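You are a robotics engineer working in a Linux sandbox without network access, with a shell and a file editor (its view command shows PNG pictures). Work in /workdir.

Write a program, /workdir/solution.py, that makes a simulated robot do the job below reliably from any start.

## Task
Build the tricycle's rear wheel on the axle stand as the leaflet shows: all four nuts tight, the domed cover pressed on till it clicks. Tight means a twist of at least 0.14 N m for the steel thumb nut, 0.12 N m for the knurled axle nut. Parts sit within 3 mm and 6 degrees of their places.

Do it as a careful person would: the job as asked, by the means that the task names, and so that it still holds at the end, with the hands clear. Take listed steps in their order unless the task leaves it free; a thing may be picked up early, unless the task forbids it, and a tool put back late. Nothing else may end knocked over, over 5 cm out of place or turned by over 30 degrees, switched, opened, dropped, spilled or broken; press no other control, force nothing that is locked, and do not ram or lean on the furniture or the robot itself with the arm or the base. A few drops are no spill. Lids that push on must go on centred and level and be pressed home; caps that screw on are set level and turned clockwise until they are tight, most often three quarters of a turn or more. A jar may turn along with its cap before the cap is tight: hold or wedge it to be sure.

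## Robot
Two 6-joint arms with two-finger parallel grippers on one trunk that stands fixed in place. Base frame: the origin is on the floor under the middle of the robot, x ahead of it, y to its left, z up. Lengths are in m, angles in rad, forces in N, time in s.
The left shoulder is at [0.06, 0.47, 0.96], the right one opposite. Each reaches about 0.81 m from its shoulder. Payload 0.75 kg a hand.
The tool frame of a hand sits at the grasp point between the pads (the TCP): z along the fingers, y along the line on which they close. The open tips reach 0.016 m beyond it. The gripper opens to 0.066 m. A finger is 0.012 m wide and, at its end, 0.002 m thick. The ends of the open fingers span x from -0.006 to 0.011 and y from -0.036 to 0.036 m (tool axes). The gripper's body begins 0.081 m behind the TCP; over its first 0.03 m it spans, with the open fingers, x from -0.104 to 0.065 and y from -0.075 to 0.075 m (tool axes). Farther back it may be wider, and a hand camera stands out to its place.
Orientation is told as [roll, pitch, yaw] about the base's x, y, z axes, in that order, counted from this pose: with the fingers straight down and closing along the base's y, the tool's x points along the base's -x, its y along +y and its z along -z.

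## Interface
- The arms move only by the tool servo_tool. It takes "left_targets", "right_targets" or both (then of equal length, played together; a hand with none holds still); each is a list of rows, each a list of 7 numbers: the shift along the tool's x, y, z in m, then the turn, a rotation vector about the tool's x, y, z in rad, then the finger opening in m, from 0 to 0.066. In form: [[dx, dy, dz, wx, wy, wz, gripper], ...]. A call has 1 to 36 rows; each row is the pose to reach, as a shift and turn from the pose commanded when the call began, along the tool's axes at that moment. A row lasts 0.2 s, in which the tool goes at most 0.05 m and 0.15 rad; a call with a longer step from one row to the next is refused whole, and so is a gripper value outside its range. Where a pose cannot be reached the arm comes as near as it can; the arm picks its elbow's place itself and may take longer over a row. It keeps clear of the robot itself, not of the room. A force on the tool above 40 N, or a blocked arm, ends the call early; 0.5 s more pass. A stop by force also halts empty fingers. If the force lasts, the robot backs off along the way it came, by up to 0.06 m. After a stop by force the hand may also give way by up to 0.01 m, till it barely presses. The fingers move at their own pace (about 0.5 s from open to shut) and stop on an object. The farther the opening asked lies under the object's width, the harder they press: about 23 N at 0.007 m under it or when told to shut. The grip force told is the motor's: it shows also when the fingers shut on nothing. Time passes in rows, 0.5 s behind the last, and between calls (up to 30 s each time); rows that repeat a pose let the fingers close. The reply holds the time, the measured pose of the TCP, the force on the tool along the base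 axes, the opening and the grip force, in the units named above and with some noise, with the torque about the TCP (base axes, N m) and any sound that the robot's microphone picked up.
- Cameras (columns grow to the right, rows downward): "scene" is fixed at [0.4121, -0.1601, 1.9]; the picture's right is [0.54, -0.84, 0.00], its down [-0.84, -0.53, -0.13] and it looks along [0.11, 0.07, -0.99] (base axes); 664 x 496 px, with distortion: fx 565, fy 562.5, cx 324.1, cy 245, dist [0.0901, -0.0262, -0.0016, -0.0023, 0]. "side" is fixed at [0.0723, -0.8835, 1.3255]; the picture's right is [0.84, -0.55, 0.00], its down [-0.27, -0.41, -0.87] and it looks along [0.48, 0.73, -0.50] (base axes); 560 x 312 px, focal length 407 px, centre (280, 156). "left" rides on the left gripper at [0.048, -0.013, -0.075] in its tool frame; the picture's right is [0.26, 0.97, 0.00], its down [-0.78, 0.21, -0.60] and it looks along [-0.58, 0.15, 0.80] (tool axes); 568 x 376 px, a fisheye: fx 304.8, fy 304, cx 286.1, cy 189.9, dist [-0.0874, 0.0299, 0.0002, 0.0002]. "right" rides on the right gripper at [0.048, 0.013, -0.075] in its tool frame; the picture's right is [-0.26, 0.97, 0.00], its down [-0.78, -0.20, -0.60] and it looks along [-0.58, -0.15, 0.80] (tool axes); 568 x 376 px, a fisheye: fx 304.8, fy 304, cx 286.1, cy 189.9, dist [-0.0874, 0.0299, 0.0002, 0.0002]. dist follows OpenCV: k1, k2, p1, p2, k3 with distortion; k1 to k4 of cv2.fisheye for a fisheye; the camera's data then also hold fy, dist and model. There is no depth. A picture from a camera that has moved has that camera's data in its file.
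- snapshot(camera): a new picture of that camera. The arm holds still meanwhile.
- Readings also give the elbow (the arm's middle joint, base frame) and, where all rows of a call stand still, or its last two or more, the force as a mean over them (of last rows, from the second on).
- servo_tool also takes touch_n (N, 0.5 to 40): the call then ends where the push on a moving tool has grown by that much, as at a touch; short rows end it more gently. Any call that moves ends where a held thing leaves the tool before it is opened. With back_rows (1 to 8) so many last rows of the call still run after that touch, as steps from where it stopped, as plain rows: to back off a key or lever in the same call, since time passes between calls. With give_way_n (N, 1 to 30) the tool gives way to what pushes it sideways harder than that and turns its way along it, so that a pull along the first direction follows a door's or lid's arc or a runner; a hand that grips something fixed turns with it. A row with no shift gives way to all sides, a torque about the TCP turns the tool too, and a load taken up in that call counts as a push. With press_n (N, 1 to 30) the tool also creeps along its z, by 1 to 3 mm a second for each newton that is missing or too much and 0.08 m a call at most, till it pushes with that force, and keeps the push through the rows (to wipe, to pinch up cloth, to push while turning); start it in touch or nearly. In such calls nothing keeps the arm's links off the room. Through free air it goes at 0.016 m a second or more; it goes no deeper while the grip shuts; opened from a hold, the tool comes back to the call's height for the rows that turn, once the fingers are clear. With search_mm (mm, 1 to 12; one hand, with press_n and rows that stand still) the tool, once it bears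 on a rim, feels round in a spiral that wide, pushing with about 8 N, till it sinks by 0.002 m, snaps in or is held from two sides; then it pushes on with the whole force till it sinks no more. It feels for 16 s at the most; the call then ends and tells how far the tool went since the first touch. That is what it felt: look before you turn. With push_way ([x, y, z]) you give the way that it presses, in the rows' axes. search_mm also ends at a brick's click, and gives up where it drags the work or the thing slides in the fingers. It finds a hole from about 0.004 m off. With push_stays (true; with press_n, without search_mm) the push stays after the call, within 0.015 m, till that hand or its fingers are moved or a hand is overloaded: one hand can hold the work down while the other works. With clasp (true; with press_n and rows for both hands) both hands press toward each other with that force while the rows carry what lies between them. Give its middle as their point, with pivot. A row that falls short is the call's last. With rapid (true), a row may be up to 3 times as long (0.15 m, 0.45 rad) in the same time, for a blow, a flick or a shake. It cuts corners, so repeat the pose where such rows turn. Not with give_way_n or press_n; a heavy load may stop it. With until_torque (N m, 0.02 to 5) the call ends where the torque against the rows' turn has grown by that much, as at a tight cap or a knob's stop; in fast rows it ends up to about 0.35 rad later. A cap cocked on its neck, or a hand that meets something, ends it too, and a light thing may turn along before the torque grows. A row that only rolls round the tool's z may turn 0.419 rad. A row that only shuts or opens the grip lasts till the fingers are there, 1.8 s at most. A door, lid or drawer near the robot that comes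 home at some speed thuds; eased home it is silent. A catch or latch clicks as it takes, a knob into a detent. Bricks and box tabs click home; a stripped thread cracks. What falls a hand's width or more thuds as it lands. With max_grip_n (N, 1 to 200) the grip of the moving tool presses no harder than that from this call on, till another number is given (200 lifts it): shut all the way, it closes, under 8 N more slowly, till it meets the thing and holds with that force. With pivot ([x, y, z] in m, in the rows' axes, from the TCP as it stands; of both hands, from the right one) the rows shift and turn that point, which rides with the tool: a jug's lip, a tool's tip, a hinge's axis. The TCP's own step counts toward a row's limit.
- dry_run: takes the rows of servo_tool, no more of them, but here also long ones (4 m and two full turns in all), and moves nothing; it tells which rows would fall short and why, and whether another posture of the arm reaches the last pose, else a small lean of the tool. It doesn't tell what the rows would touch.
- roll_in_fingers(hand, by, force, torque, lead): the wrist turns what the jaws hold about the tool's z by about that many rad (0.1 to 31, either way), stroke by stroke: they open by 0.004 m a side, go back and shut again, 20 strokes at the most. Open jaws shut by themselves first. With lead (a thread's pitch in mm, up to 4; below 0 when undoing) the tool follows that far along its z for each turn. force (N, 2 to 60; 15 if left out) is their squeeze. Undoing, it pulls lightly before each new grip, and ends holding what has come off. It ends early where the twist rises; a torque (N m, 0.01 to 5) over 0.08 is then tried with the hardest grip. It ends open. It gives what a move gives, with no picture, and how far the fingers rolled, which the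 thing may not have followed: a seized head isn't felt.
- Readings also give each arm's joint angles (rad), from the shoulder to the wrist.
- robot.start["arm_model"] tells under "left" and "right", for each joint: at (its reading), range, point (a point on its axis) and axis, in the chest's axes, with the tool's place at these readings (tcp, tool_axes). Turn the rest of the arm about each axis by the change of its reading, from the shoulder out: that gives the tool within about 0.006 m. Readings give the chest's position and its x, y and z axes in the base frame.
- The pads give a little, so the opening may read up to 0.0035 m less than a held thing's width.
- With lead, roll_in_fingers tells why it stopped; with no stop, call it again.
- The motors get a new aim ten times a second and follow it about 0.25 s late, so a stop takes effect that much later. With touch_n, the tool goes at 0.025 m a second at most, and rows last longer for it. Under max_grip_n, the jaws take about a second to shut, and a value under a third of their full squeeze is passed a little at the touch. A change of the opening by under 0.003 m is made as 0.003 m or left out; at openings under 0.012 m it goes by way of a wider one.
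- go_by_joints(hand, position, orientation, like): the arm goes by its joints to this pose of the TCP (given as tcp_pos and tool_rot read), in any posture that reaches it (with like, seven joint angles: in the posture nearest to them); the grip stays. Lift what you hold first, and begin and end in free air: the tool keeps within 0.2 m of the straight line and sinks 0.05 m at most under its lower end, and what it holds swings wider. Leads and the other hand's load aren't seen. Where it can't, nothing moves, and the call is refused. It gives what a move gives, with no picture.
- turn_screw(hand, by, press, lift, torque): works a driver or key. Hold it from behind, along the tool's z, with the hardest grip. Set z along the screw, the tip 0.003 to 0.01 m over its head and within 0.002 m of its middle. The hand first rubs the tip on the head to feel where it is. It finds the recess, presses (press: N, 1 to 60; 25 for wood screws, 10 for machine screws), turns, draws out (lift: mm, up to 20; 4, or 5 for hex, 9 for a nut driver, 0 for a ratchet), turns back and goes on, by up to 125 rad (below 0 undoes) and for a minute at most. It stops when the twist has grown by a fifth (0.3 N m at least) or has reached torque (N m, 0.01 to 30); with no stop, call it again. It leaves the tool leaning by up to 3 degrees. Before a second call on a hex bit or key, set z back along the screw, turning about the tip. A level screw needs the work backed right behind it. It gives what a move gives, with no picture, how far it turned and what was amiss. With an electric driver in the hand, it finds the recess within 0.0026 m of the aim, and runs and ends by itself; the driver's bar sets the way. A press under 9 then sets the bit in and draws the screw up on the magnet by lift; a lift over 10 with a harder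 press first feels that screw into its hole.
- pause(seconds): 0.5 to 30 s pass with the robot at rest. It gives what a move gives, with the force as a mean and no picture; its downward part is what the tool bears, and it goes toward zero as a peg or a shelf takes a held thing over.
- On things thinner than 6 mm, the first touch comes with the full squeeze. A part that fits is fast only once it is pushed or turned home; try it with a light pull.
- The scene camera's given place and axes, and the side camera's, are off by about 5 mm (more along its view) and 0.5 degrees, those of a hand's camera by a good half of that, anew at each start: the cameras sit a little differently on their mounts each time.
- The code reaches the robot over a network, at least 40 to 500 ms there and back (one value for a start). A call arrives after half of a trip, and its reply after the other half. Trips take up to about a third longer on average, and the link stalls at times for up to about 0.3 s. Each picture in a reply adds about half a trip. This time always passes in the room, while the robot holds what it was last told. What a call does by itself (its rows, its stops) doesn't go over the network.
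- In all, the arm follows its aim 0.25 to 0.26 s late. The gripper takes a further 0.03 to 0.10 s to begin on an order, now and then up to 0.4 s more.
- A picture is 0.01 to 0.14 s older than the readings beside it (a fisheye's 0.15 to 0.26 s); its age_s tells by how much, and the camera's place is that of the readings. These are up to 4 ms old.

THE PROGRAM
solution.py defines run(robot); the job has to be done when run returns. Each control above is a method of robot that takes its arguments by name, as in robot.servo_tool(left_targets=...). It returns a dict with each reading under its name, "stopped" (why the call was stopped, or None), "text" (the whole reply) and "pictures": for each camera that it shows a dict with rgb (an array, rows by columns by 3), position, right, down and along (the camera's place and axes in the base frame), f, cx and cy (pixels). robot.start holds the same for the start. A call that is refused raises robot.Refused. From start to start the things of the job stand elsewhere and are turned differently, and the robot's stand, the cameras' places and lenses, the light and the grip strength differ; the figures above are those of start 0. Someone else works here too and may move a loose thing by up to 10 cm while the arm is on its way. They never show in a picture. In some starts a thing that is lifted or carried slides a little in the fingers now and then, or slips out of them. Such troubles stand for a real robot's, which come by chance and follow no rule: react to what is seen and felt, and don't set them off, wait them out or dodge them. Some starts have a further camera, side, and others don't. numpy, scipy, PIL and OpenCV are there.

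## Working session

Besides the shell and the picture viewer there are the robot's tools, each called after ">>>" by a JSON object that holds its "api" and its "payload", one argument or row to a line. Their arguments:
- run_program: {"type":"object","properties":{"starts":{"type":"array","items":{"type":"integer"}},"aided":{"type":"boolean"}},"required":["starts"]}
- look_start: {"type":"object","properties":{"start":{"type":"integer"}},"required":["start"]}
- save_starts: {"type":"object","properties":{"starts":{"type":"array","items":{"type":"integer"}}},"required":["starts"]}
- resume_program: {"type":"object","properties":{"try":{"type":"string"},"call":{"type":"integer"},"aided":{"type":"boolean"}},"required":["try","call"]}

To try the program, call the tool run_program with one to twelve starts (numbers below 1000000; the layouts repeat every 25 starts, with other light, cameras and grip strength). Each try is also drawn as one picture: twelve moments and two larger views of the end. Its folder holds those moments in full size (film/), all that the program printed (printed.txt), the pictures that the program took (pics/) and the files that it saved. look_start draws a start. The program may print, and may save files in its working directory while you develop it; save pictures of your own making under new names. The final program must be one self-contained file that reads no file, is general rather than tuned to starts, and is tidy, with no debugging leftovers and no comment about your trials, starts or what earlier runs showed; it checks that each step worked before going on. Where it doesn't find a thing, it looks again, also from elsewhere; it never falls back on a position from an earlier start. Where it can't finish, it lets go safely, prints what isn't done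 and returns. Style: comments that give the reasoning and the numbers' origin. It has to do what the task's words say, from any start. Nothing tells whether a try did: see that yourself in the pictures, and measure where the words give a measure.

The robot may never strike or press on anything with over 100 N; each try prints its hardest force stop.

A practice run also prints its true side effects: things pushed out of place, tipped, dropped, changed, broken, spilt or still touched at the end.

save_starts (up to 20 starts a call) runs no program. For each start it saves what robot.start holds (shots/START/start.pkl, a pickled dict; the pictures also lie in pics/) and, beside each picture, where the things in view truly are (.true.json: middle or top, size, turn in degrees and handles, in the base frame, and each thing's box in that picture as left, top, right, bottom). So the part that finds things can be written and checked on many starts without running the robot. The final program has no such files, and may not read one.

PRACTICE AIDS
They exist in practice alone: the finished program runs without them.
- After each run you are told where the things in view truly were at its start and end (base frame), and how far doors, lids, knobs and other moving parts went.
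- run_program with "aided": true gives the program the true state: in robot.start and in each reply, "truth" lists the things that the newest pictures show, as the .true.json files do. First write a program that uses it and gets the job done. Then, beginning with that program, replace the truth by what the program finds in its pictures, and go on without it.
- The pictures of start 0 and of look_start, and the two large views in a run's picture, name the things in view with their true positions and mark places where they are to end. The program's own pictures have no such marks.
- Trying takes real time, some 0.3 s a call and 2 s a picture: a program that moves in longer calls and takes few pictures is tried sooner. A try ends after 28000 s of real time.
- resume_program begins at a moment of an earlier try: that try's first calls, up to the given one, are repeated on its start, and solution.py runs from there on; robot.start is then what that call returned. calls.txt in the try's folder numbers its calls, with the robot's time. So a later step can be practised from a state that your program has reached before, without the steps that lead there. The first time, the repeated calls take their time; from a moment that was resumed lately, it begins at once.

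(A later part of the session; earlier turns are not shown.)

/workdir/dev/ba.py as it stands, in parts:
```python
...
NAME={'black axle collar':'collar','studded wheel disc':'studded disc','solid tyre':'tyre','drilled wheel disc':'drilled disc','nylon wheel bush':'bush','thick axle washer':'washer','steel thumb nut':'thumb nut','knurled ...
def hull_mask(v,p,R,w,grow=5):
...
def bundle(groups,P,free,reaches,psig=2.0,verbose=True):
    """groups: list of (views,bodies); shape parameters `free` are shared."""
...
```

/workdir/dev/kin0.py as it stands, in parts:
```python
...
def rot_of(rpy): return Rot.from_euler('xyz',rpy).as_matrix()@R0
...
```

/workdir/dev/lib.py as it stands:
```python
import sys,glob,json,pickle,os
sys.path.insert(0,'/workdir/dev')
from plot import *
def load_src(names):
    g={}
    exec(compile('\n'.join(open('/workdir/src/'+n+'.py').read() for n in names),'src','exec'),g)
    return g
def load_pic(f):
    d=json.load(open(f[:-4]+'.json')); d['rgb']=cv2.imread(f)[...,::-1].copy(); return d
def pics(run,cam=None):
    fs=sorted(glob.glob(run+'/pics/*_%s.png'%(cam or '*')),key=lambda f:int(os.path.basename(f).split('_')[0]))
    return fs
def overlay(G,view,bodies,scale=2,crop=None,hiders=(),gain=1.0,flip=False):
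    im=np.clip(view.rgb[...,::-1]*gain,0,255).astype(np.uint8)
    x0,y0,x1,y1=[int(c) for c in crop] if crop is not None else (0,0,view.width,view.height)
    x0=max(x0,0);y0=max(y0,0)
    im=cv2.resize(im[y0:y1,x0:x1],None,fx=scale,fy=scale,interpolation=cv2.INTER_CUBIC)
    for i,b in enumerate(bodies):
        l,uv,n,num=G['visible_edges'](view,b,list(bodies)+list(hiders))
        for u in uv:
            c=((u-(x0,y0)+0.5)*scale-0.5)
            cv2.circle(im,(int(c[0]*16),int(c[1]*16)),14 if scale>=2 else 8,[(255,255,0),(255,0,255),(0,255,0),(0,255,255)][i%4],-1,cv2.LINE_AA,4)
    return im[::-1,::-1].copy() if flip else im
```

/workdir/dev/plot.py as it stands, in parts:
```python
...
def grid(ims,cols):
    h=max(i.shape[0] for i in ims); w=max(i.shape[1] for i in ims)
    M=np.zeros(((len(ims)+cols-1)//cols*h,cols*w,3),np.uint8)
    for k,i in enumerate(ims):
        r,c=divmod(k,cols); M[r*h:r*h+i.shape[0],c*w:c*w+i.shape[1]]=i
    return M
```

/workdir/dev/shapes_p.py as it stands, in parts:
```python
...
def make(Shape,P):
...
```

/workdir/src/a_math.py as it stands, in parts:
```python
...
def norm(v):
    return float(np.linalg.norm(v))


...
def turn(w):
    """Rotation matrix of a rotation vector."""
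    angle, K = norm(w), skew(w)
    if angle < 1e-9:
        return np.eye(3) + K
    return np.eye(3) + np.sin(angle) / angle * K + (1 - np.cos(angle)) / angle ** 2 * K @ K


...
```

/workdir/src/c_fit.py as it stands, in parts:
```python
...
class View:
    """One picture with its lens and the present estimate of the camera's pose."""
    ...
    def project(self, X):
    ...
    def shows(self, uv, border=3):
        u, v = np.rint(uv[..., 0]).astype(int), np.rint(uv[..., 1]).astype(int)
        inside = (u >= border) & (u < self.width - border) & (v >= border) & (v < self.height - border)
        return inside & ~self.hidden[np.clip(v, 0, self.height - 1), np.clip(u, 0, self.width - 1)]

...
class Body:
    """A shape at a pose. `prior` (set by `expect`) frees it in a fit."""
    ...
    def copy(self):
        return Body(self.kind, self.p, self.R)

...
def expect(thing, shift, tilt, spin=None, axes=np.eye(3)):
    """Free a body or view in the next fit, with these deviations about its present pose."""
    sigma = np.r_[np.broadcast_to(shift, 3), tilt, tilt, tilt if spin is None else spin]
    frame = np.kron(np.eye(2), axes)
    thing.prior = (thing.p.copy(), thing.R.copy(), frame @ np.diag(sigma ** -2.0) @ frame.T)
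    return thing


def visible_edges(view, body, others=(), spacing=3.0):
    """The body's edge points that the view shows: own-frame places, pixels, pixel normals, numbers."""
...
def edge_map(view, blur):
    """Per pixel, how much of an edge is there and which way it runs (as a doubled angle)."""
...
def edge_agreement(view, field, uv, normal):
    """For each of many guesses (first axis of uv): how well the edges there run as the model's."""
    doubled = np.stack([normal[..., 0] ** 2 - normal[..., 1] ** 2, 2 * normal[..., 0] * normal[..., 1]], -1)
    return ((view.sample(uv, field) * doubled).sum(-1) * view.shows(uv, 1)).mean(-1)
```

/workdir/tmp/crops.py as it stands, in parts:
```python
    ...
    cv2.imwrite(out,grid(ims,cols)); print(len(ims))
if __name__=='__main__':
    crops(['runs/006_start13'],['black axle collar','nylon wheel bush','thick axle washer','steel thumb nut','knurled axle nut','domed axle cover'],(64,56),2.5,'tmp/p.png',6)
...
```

View /workdir/start0/pics/000_scene.png

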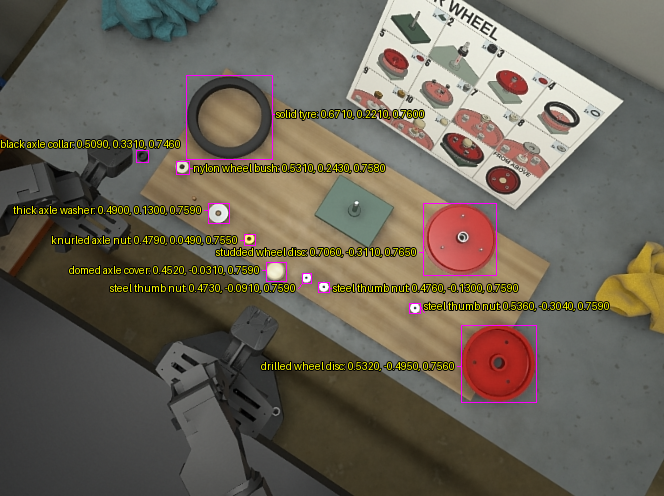

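View /workdir/tmp/leaf.png

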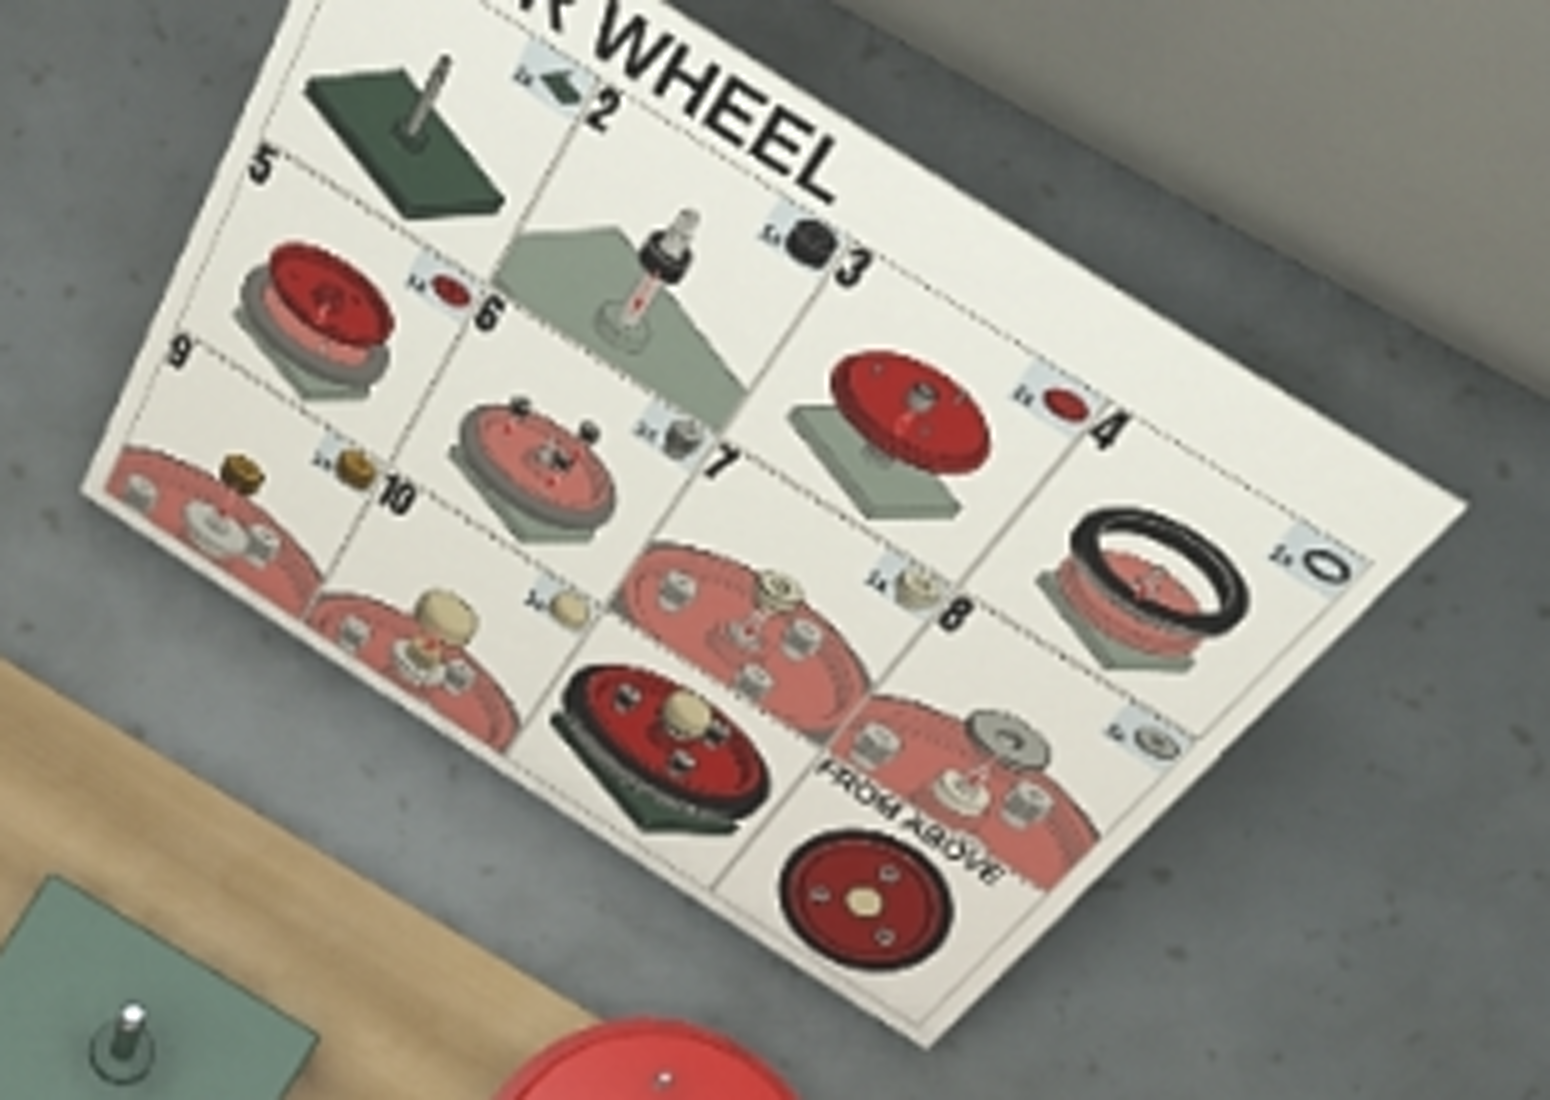

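```bash
cd /workdir; ls runs/005_start1 runs/006_start1; python3 - <<'E'
import pickle,numpy as np
D=pickle.load(open('runs/006_start10/log.pkl','rb'))
print(D['start'].keys())
for t in D['start']['truth']: print(t)
print([ (i,e['note']['side'][0],e['note']['tag'][:10]) for i,e in enumerate([e for e in D['log'] if e['call']=='snapshot'])])
print(D['start']['arm_model']['right'])
E
```

```text
runs/005_start1:
cal.pkl
calls.txt
film
film.png
log.pkl
pics
printed.txt
solution.py

runs/006_start1:
calls.txt
film
film.png
log.pkl
pics
printed.txt
solution.py
dict_keys(['stopped', 'text', 't', 'left_tcp_pos', 'left_tool_rot', 'left_ft_force', 'left_torque', 'left_gripper_width', 'left_gripper_force', 'left_joint angles', 'left_elbow', 'right_tcp_pos', 'right_tool_rot', 'right_ft_force', 'right_torque', 'right_gripper_width', 'right_gripper_force', 'right_joint angles', 'right_elbow', 'chest position', 'chest axes', 'truth', 'pictures', 'arm_model'])
{'name': 'black axle collar', 'centre': [0.493, 0.293, 0.746], 'size': [0.022, 0.021, 0.012], 'yaw': 21.0, 'tilt': 0, 'foot_top_z': [0.74, 0.752]}
{'name': 'studded wheel disc', 'centre': [0.626, -0.345, 0.765], 'size': [0.146, 0.144, 0.032], 'yaw': -90.0, 'tilt': 0, 'foot_top_z': [0.749, 0.781]}
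{'name': 'solid tyre', 'centre': [0.608, 0.164, 0.76], 'size': [0.172, 0.169, 0.022], 'yaw': 179.0, 'tilt': 0, 'foot_top_z': [0.749, 0.771]}
{'name': 'drilled wheel disc', 'centre': [0.444, -0.455, 0.757], 'size': [0.146, 0.144, 0.016], 'yaw': 20.0, 'tilt': 0, 'foot_top_z': [0.749, 0.765]}
{'name': 'nylon wheel bush', 'centre': [0.375, 0.139, 0.752], 'size': [0.026, 0.025, 0.018], 'yaw': 84.0, 'tilt': 90, 'foot_top_z': [0.735, 0.77]}
{'name': 'thick axle washer', 'centre': [0.44, 0.08, 0.759], 'size': [0.04, 0.038, 0.005], 'yaw': -90.0, 'tilt': 0, 'foot_top_z': [0.757, 0.762]}
{'name': 'steel thumb nut', 'centre': [0.51, -0.288, 0.759], 'size': [0.02, 0.02, 0.02], 'yaw': -43.0, 'tilt': 0, 'foot_top_z': [0.749, 0.769]}
{'name': 'steel thumb nut', 'centre': [0.417, -0.273, 0.759], 'size': [0.02, 0.02, 0.02], 'yaw': 0.0, 'tilt': 0, 'foot_top_z': [0.749, 0.769]}
{'name': 'steel thumb nut', 'centre': [0.44, -0.339, 0.759], 'size': [0.02, 0.02, 0.02], 'yaw': -90.0, 'tilt': 0, 'foot_top_z': [0.749, 0.769]}
{'name': 'knurled axle nut', 'centre': [0.496, 0.033, 0.755], 'size': [0.022, 0.022, 0.012], 'yaw': 113.0, 'tilt': 0, 'foot_top_z': [0.749, 0.761]}
{'name': 'domed axle cover', 'centre': [0.4, -0.114, 0.759], 'size': [0.038, 0.038, 0.021], 'yaw': 23.0, 'tilt': 0, 'foot_top_z': [0.749, 0.77]}
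{'name': 'wheel board', 'centre': [0.55, -0.15, 0.752], 'size': [0.78, 0.32, 0.025], 'yaw': -90.0, 'tilt': 0, 'foot_top_z': [0.74, 0.765]}
{'name': 'axle stand', 'centre': [0.59, -0.15, 0.795], 'size': [0.13, 0.1, 0.093], 'yaw': -90.0, 'tilt': 0, 'foot_top_z': [0.749, 0.842]}
[(0, 'l', 'black axle'), (1, 'l', 'black axle'), (2, 'l', 'black axle'), (3, 'l', 'solid tyre'), (4, 'l', 'solid tyre'), (5, 'l', 'solid tyre'), (6, 'l', 'solid tyre'), (7, 'l', 'nylon whee'), (8, 'l', 'nylon whee'), (9, 'l', 'nylon whee'), (10, 'l', 'thick axle'), (11, 'l', 'thick axle'), (12, 'l', 'thick axle'), (13, 'l', 'knurled ax'), (14, 'l', 'knurled ax'), (15, 'l', 'knurled ax'), (16, 'r', 'drilled wh'), (17, 'r', 'drilled wh'), (18, 'r', 'drilled wh'), (19, 'r', 'studded wh'), (20, 'r', 'studded wh'), (21, 'r', 'studded wh'), (22, 'r', 'studded wh'), (23, 'r', 'steel thum'), (24, 'r', 'steel thum'), (25, 'r', 'steel thum'), (26, 'r', 'steel thum'), (27, 'r', 'steel thum'), (28, 'r', 'steel thum'), (29, 'r', 'steel thum'), (30, 'r', 'steel thum'), (31, 'r', 'steel thum'), (32, 'r', 'axle stand'), (33, 'r', 'axle stand'), (34, 'r', 'axle stand'), (35, 'r', 'axle stand'), (36, 'r', 'domed axle'), (37, 'r', 'domed axle'), (38, 'r', 'domed axle'), (39, 'l', 'fingers'), (40, 'l', 'fingers'), (41, 'l', 'fingers'), (42, 'l', 'fingers'), (43, 'r', 'fingers'), (44, 'r', 'fingers'), (45, 'r', 'fingers'), (46, 'r', 'fingers'), (47, 'l', 'hand'), (48, 'l', 'hand'), (49, 'l', 'hand'), (50, 'l', 'hand'), (51, 'l', 'hand')]
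{'at': [0.63303, 0.25272, 0.0, 1.40953, 0.00035, 1.50186, 0.62797], 'range': [[-3.05433, 3.05433], [-1.81514, 1.22173], [0.0, 0.0], [0.03491, 3.10669], [-3.05433, 3.05433], [-1.8326, 2.19911], [-3.05433, 3.05433]], 'point': [[0.06, -0.47, -0.0481], [0.06, -0.47, 0.0], [0.06, -0.47, 0.0], [0.1669, -0.3915, 0.2756], [0.3275, -0.2737, 0.2573], [0.4078, -0.2148, 0.2482], [0.4059, -0.2161, 0.1435]], 'axis': [[0.0, 0.0, 1.0], [-0.5917, 0.8062, 0.0], [0.0, 0.0, 0.0], [-0.5917, 0.8062, 0.0], [0.8028, 0.5892, -0.0912], [-0.5916, 0.8062, 0.0003], [-0.0183, -0.013, -0.9997]], 'slides': [False, False, False, False, False, False, False], 'tcp': [0.4042, -0.2174, 0.0485], 'tool_axes': [[-0.9998, -0.0041, 0.0176], [-0.0044, 0.9999, -0.0129], [-0.0175, -0.013, -0.9998]]}
```

```bash
cd /workdir; ls runs/*/cal.pkl; cat > tmp/b1.py <<'E'
import sys; sys.path.insert(0,'dev')
from ba import *
def truth_bodies(T):
    tr={t['name']:t for t in T}
    w=tr['thick axle washer']['centre']; S=np.array([w[0]+0.15,w[1]-0.23,0.749])
    if 'axle stand' in tr: S[:2]=tr['axle stand']['centre'][:2]
    B=[Body('stand',S),Body('board',S-[0.04,0,0])]
    for t in T:
        if t['name'] in NAME and t['tilt']<2:
            k=NAME[t['name']]
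            b=Body(k,[t['centre'][0],t['centre'][1],t['foot_top_z'][0]],turn(UP*(t['yaw']+90)*DEG)); B.append(b)
    return B
def coarse(v,B,span=7,spin=6):
    p0,R0=v.p.copy(),v.R.copy()
    pts=[visible_edges(v,b,B,6) for b in B]
    X=np.vstack([b.p+p[0]@b.R.T for b,p in zip(B,pts)]); N=np.vstack([p[2] for p in pts])
    F=edge_map(v,2.5)
    g=np.arange(-span,span+.1,0.7)*DEG
    W=[np.array([a,b,c]) for a in g for b in g for c in np.arange(-spin,spin+.1,2)*DEG]
    uv=np.array([v.project(v.p+(X-v.p)@(R0@turn(w).T@R0.T).T) for w in W])
    sc=edge_agreement(v,F,uv,N); best=None
    pri=[b.prior for b in B]
    for b in B: b.prior=None
    for i in np.argsort(-sc)[[0,3,10]]:
        v.p=p0.copy(); v.R=R0@turn(W[i]); expect(v,0.015,0.1)
        fit([v],B,(10,8,5,3,2,1.5))
        if best is None or v.match*v.seen>best[0]: best=(v.match*v.seen,v.p,v.R,v.match)
    _,v.p,v.R,v.match=best
    for b,p in zip(B,pri): b.prior=p
def views_of(run):
    D=pickle.load(open(run+'/log.pkl','rb')); last=D['start']; V=[]
    for e in D['log']:
        if e['call']!='snapshot': last=e['rep']; continue
        side=e['note']['side']
        if e['note']['tag'] in('fingers','hand'): continue
        v=View(e['rep']['pictures'][side],side)
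        p,R=np.array(last[side+'_tcp_pos']),rot_of(last[side+'_tool_rot'])
        v.hidden|=hull_mask(v,p,R,last[side+'_gripper_width'],8)
        v.given=(v.p.copy(),v.R.copy()); v.tool=(p,R); v.note=e['note']; v.truth=e['rep'].get('truth'); V.append(v)
    return D,V
if __name__=='__main__':
  for run in sys.argv[1:]:
    D,V=views_of(run); T=list(D['start']['truth'])
    # newest truth for moved things
    for v in V:
        for t in v.truth:
            same=[i for i,u in enumerate(T) if u['name']==t['name']]
            if len(same)==1: T[same[0]]=t
    B=truth_bodies(T); out=[]
    for v in V:
        coarse(v,B); out.append((v.p,v.R,v.match))
    print(run,np.array([o[2] for o in out]))
    pickle.dump(dict(T=T,poses=out),open(run+'/cal2.pkl','wb'))
E
(time python3 tmp/b1.py runs/005_start1 runs/005_start2 runs/006_start1 ) > tmp/o1 2>&1 &
time python3 tmp/b1.py runs/005_start24 runs/006_start10 runs/006_start13; wait; cat tmp/o1
```

```text
runs/005_start1/cal.pkl
runs/005_start24 [0.63 0.61 0.5  0.65 0.62 0.52 0.63 0.58 0.57 0.55 0.63 0.59 0.56 0.62 0.58 0.62 0.61 0.6  0.57 0.53 0.63 0.58 0.59 0.58 0.6  0.63 0.64 0.5  0.6  0.61 0.59 0.56 0.58 0.51 0.59 0.57]
runs/006_start10 [0.52 0.44 0.67 0.56 0.49 0.55 0.63 0.59 0.44 0.58 0.39 0.31 0.41 0.38 0.35 0.39 0.57 0.48 0.48 0.59 0.58 0.49 0.5  0.53 0.48 0.43 0.5  0.43 0.45 0.49 0.52 0.38 0.64 0.65 0.58 0.58 0.62 0.52 0.33]
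runs/006_start13 [0.55 0.63 0.58 0.18 0.56 0.48 0.61 0.5  0.32 0.44 0.45 0.21 0.4  0.46 0.32 0.44 0.41 0.4  0.3  0.46 0.54 0.42 0.45 0.52 0.3  0.55 0.51 0.48 0.55 0.51 0.55 0.54 0.59 0.53 0.53 0.53 0.5  0.58 0.54]
runs/005_start1 [0.56 0.55 0.53 0.54 0.62 0.54 0.6  0.53 0.57 0.56 0.59 0.55 0.57 0.59 0.59 0.63 0.58 0.61 0.56 0.54 0.58 0.56 0.6  0.57 0.55 0.55 0.57 0.52 0.59 0.57 0.53 0.52 0.56 0.55 0.51 0.49]
runs/005_start2 [0.55 0.53 0.58 0.55 0.55 0.53 0.59 0.54 0.58 0.54 0.5  0.6  0.55 0.47 0.59 0.56 0.57 0.54 0.54 0.56 0.57 0.52 0.54 0.59 0.56 0.53 0.6  0.58 0.55 0.55 0.57 0.54 0.5  0.62 0.59 0.52]
runs/006_start1 [0.58 0.5  0.48 0.68 0.63 0.53 0.57 0.56 0.47 0.48 0.49 0.49 0.57 0.45 0.45 0.48 0.52 0.5  0.51 0.57 0.39 0.38 0.55 0.55 0.35 0.59 0.57 0.52 0.63 0.56 0.54 0.49 0.53 0.57 0.54 0.54 0.56 0.55 0.45]

real	1m3.882s
user	1m2.489s
sys	0m0.751s
real	1m5.216s
user	2m6.718s
sys	0m1.522s
```

```bash
cd /workdir; cat > tmp/b2.py <<'E'
import sys; sys.path.insert(0,'dev'); sys.path.insert(0,'tmp')
from b1 import *
RUNS=['runs/005_start1','runs/005_start2','runs/005_start24','runs/006_start1','runs/006_start10','runs/006_start13']
def load(runs=RUNS,state=None,minmatch=0.42):
    groups=[]
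    for run in runs:
        D,V=views_of(run); C=pickle.load(open(run+'/cal2.pkl','rb')); B=truth_bodies(C['T']); keep=[]
        for i,(v,(p,R,m)) in enumerate(zip(V,C['poses'])):
            v.p,v.R=p,R; v.idx=i; v.run=run; v.rgb=v.rgb.astype(np.uint8)
            if m>minmatch: keep.append(expect(v,0.01,0.05))
        for b in B:
            b.truth=b.p.copy()
            expect(b,[0.0004,0.0004,0.0002],0.002,0.01)
        if state:
            for v in keep:
                if v.idx in state[run]['v']: v.p,v.R=state[run]['v'][v.idx]
            for b,(p,R) in zip(B,state[run]['b']): b.p,b.R=p,R
        groups.append((keep,B))
    return groups
def save(groups,P,f='tmp/state.pkl'):
    pickle.dump((P,{V[0].run:dict(v={v.idx:(v.p,v.R) for v in V},b=[(b.p,b.R) for b in B]) for V,B in groups}),open(f,'wb'))
def report(stat):
    for (k,e),L in sorted(stat.items()):
        a=np.vstack(L); w=a[:,1]*(np.abs(a[:,0])<1.4)
        print('%s/%d n=%d str=%.2f good=%.2f off=%.2f'%(k,e,len(a),a[:,1].mean(),(a[:,1]/(1+(a[:,0]/.9)**4)).mean(),(a[:,0]*w).sum()/(w.sum()+1e-9)),end=' | ')
if __name__=='__main__':
    groups=load()
    P=dict(shapes_p.P0)
    free=[k for k in P if not k.startswith('f_')]
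    P,stat=bundle(groups,P,free,(4,3,3,2,2,1.5))
    save(groups,P); report(stat)
E
time python3 tmp/b2.py
```

```text
reach 4 match 0.546 max dP 1.68
reach 3 match 0.656 max dP 0.89
reach 3 match 0.703 max dP 1.14
reach 2 match 0.735 max dP 1.14
reach 2 match 0.750 max dP 0.94
reach 1.5 match 0.762 max dP 0.32
bx=159.60(0.05)  by=390.03(0.11)  bz=-0.83(0.10)  bh=9.00(2.00)  px=49.69(0.02)  py=64.68(0.02)  ph=13.89(0.10)  pf=1.00(2.00)  boss_r=11.65(0.03)  boss_h=19.20(0.12)  ax_r=4.78(0.01)  ax_h=80.00(2.00)  tip_r=3.87(0.02)  tip_rt=2.98(0.03)  tip_h=91.84(0.11)  c_ro=10.64(0.02)  c_ri=4.99(0.03)  c_h=10.61(0.05)  k_ro=10.31(0.05)  k_ri=3.70(0.08)  k_h=11.57(0.10)  w_ro=19.53(0.02)  w_ri=5.58(0.03)  w_h=5.02(0.04)  b_ro=12.98(0.02)  b_rn=6.88(0.10)  b_ri=5.03(0.03)  b_hn=9.16(0.11)  b_h=17.16(0.10)  t_ro=9.87(0.02)  t_rt=9.28(0.01)  t_rn=7.08(0.03)  t_ri=2.25(0.02)  t_hn=8.70(0.06)  t_h=19.69(0.05)  t_b=2.00(2.00)  v_ro=19.03(0.02)  v_h1=13.50(0.05)  v_r2=11.21(0.33)  v_z2=13.33(0.28)  v_f=7.04(0.41)  y_ri=66.66(0.02)  y_h=19.77(0.02)  y_ro=85.96(0.03)  y_f=6.28(0.06)  s_ro=73.03(0.03)  s_hf=1.09(0.13)  s_rs=65.59(0.03)  s_hs=11.53(0.12)  s_hr=10.61(0.02)  s_hh=30.78(0.13)  s_hi=7.22(0.03)  s_R=44.19(0.03)  s_sr=1.76(0.02)  s_sh=27.27(0.13)  d_ro=73.10(0.06)  d_h=12.76(0.12)  d_ri=63.18(0.06)  d_hf=1.98(0.14)  d_hr=16.13(0.03)  d_hh=14.97(0.13)  d_hi=11.27(0.03)  d_R=44.37(0.07)  d_r=3.15(0.04)  d_rs=66.70(0.12)  d_hl=13.50(2.00)
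axle nut/0 n=237 str=0.94 good=0.87 off=-0.02 | axle nut/1 n=429 str=0.84 good=0.74 off=0.11 | axle nut/2 n=184 str=0.96 good=0.91 off=0.05 | axle nut/3 n=3 str=0.49 good=0.47 off=-0.39 | axle nut/4 n=77 str=0.97 good=0.86 off=-0.17 | axle nut/5 n=70 str=0.94 good=0.81 off=-0.27 | board/0 n=3065 str=0.79 good=0.76 off=-0.04 | board/1 n=3152 str=0.89 good=0.87 off=0.00 | board/2 n=1895 str=0.78 good=0.75 off=-0.07 | board/3 n=11411 str=0.79 good=0.75 off=0.00 | bush/0 n=1284 str=0.95 good=0.86 off=-0.18 | bush/1 n=664 str=0.72 good=0.65 off=0.07 | bush/2 n=595 str=0.94 good=0.79 off=0.17 | bush/3 n=282 str=0.71 good=0.51 off=-0.02 | bush/4 n=29 str=0.47 good=0.30 off=-0.46 | bush/5 n=144 str=0.72 good=0.57 off=0.25 | bush/6 n=116 str=0.75 good=0.61 off=0.28 | bush/7 n=38 str=0.73 good=0.63 off=-0.06 | bush/8 n=38 str=0.74 good=0.64 off=0.31 | collar/0 n=733 str=0.91 good=0.85 off=0.13 | collar/1 n=1327 str=0.85 good=0.70 off=-0.07 | collar/2 n=700 str=0.80 good=0.66 off=0.10 | collar/3 n=32 str=0.80 good=0.54 off=-0.46 | collar/4 n=210 str=0.91 good=0.86 off=0.07 | collar/5 n=180 str=0.87 good=0.83 off=0.14 | cover/0 n=1223 str=0.66 good=0.62 off=0.02 | cover/1 n=2676 str=0.71 good=0.62 off=-0.06 | cover/2 n=269 str=0.64 good=0.50 off=0.35 | cover/3 n=286 str=0.65 good=0.53 off=0.22 | cover/4 n=1385 str=0.85 good=0.79 off=0.06 | drilled disc/0 n=1066 str=0.85 good=0.71 off=-0.05 | drilled disc/1 n=1379 str=0.83 good=0.65 off=-0.09 | drilled disc/2 n=789 str=0.60 good=0.50 off=0.05 | drilled disc/3 n=538 str=0.93 good=0.85 off=-0.02 | drilled disc/4 n=799 str=0.73 good=0.38 off=0.06 | drilled disc/5 n=140 str=0.88 good=0.66 off=-0.27 | drilled disc/6 n=141 str=0.80 good=0.59 off=-0.09 | drilled disc/7 n=199 str=0.72 good=0.54 off=0.09 | stand/0 n=3690 str=0.56 good=0.34 off=0.34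 | stand/1 n=1508 str=0.74 good=0.52 off=0.10 | stand/2 n=3769 str=0.91 good=0.88 off=-0.02 | stand/3 n=3732 str=0.92 good=0.88 off=0.10 | stand/4 n=475 str=0.89 good=0.77 off=0.08 | stand/5 n=471 str=0.88 good=0.79 off=-0.09 | stand/6 n=5180 str=0.90 good=0.84 off=-0.05 | stand/7 n=5720 str=0.94 good=0.84 off=0.05 | stand/8 n=5147 str=0.87 good=0.75 off=-0.02 | stand/9 n=6251 str=0.90 good=0.87 off=0.00 | studded disc/0 n=8658 str=0.94 good=0.83 off=-0.13 | studded disc/1 n=12975 str=0.85 good=0.75 off=-0.07 | studded disc/2 n=2547 str=0.88 good=0.64 off=-0.24 | studded disc/3 n=1795 str=0.95 good=0.72 off=0.16 | studded disc/4 n=1194 str=0.74 good=0.47 off=0.28 | studded disc/5 n=1219 str=0.84 good=0.57 off=-0.12 | studded disc/6 n=785 str=0.71 good=0.45 off=0.20 | studded disc/7 n=610 str=0.80 good=0.66 off=-0.27 | studded disc/8 n=699 str=0.77 good=0.68 off=0.04 | studded disc/9 n=436 str=0.95 good=0.80 off=-0.16 | studded disc/10 n=449 str=0.94 good=0.85 off=0.12 | studded disc/11 n=559 str=0.92 good=0.76 off=0.09 | studded disc/12 n=551 str=0.96 good=0.72 off=0.29 | studded disc/13 n=344 str=0.94 good=0.78 off=-0.06 | studded disc/14 n=370 str=0.88 good=0.72 off=-0.26 | thumb nut/0 n=3847 str=0.83 good=0.75 off=0.01 | thumb nut/1 n=1335 str=0.93 good=0.83 off=0.07 | thumb nut/2 n=1601 str=0.59 good=0.50 off=-0.04 | thumb nut/3 n=1404 str=0.73 good=0.65 off=0.04 | thumb nut/5 n=422 str=0.87 good=0.77 off=-0.01 | thumb nut/6 n=414 str=0.82 good=0.72 off=-0.03 | thumb nut/7 n=151 str=0.64 good=0.53 off=-0.04 | thumb nut/8 n=155 str=0.65 good=0.54 off=0.04 | tyre/0 n=13352 str=0.91 good=0.87 off=0.08 | tyre/1 n=6698 str=0.97 good=0.94 off=-0.15 | tyre/2 n=9385 str=0.94 good=0.90 off=-0.12 | tyre/3 n=6768 str=0.80 good=0.70 off=0.20 | washer/0 n=1486 str=0.79 good=0.66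 off=0.00 | washer/1 n=2976 str=0.83 good=0.69 off=0.06 | washer/2 n=869 str=0.88 good=0.71 off=-0.05 | washer/3 n=239 str=0.64 good=0.37 off=-0.01 | washer/4 n=147 str=0.86 good=0.76 off=0.02 | washer/5 n=115 str=0.92 good=0.77 off=-0.08 | 
real	0m49.609s
user	0m52.615s
sys	0m0.846s
```

```bash
cd /workdir; cat > tmp/b3.py <<'E'
import sys; sys.path.insert(0,'dev'); sys.path.insert(0,'tmp')
from b2 import *
P,state=pickle.load(open('tmp/state.pkl','rb')); SHAPES.update(shapes_p.make(Shape,P))
groups=load(state=state)
def crops(kind,n,size,centre=None,out=390,raw=True,minel=0):
    L=[]
    for V,B in groups:
        for b in B:
            if b.kind!=kind: continue
            c=b.p+b.R@(np.array(centre if centre is not None else [0,0,8])*MM)
            for v in V:
                uv=v.project(c); d=norm(c-v.p)
                if v.shows(uv,25) and (c-v.p)@v.R[:,2]>0: L.append((d,v,b,B,uv,np.arcsin((v.p-c)[2]/d)))
    L.sort(key=lambda l:l[0]); L=L[:max(3*n,6)]; L.sort(key=lambda l:l[5]); L=[L[int(i)] for i in np.linspace(0,len(L)-1,n)]
    ims=[]
    for d,v,b,B,uv,el in L:
        r=int(size*MM/d*305); x0,y0=int(uv[0]-r),int(uv[1]-r)
        v.rgb=v.rgb.astype(np.float32); g=np.clip(150/np.percentile(v.rgb[max(y0,0):y0+2*r,max(x0,0):x0+2*r],70),1,3)
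        if raw: ims.append(overlay(G,v,[],out/2/r,(x0,y0,x0+2*r,y0+2*r),gain=g,flip=True))
        ims.append(overlay(G,v,[b],out/2/r,(x0,y0,x0+2*r,y0+2*r),hiders=B,gain=g,flip=True))
    return ims
if __name__=='__main__':
    ims=[]
    for a in sys.argv[1:]:
        k,n,size,z=a.split(',')[:4]; x=float(a.split(',')[4]) if a.count(',')>3 else 0
        ims+=crops(k,int(n),float(size),[x,0,float(z)])
    cv2.imwrite('tmp/p.png',grid(ims,4))
E
python3 tmp/b3.py stand,2,25,85 stand,2,40,20 "studded disc,2,28,22"
```

```text
(no output)
```

View /workdir/tmp/p.png

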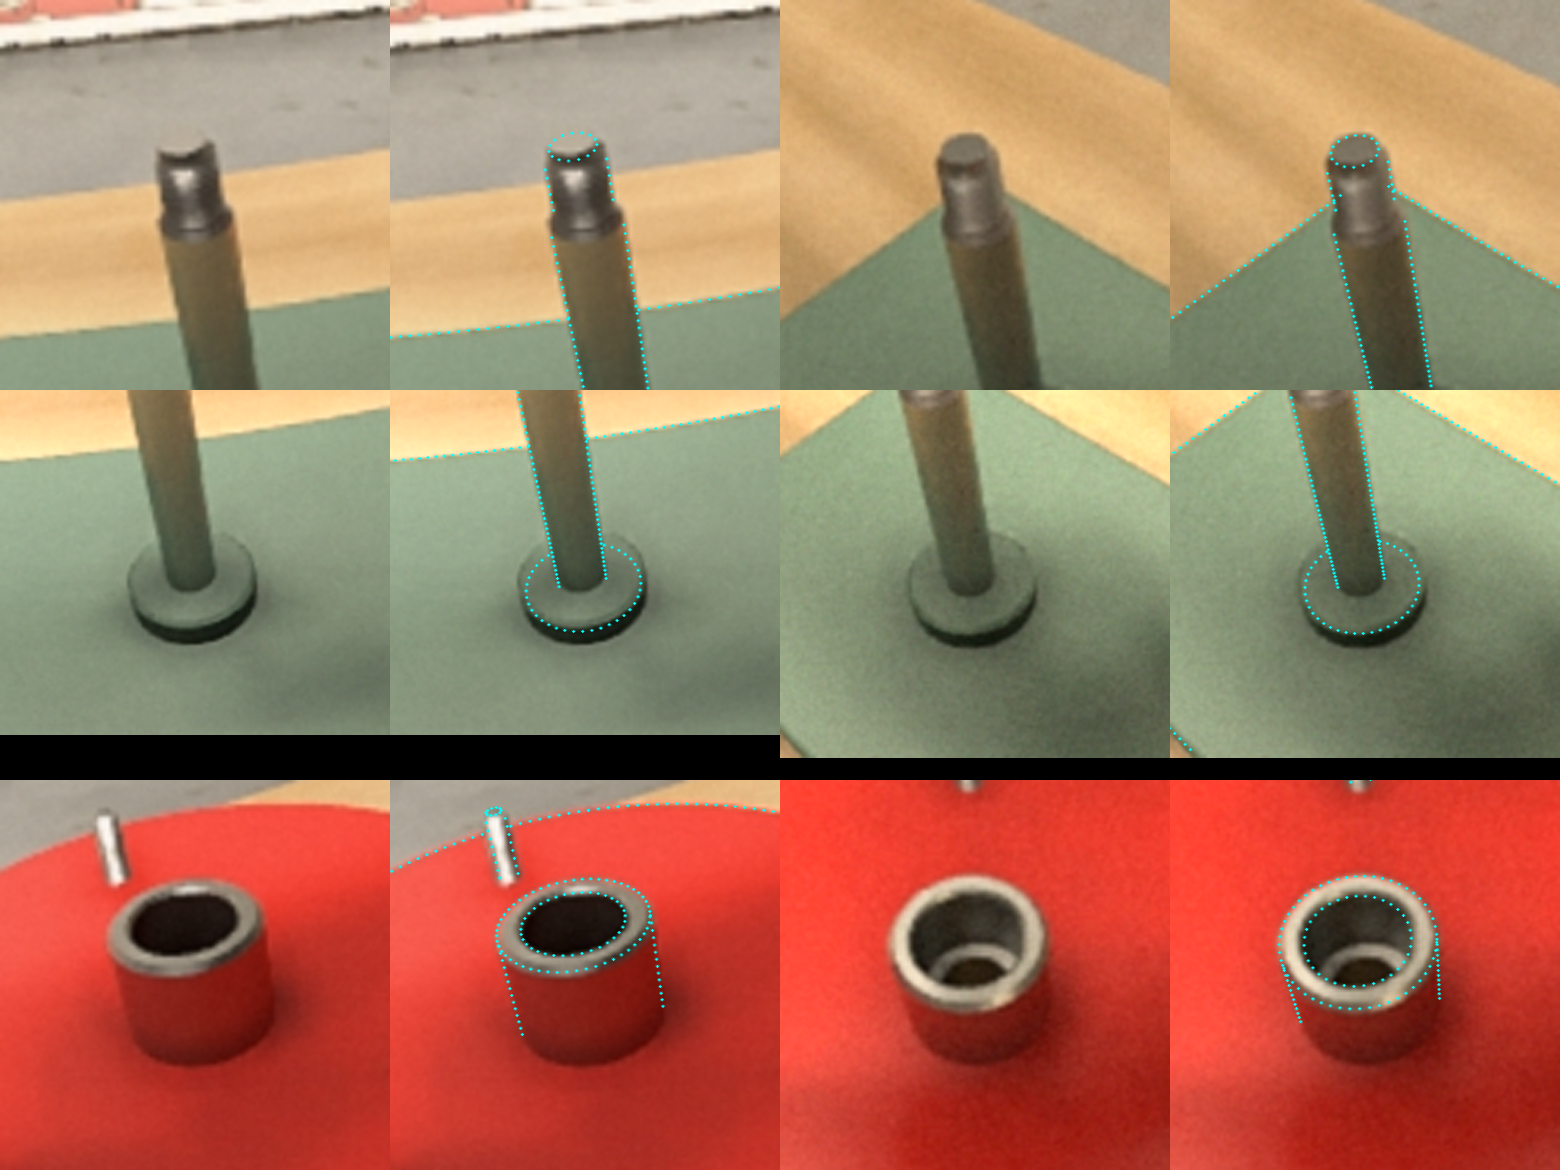

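```bash
cd /workdir; python3 tmp/b3.py "drilled disc,2,80,8" "studded disc,2,80,10" "tyre,2,95,10"; cp tmp/p.png tmp/p2.png; python3 tmp/b3.py "collar,2,18,6" "axle nut,2,18,6" "bush,2,20,9" "thumb nut,2,18,10"
```

```text
(no output)
```

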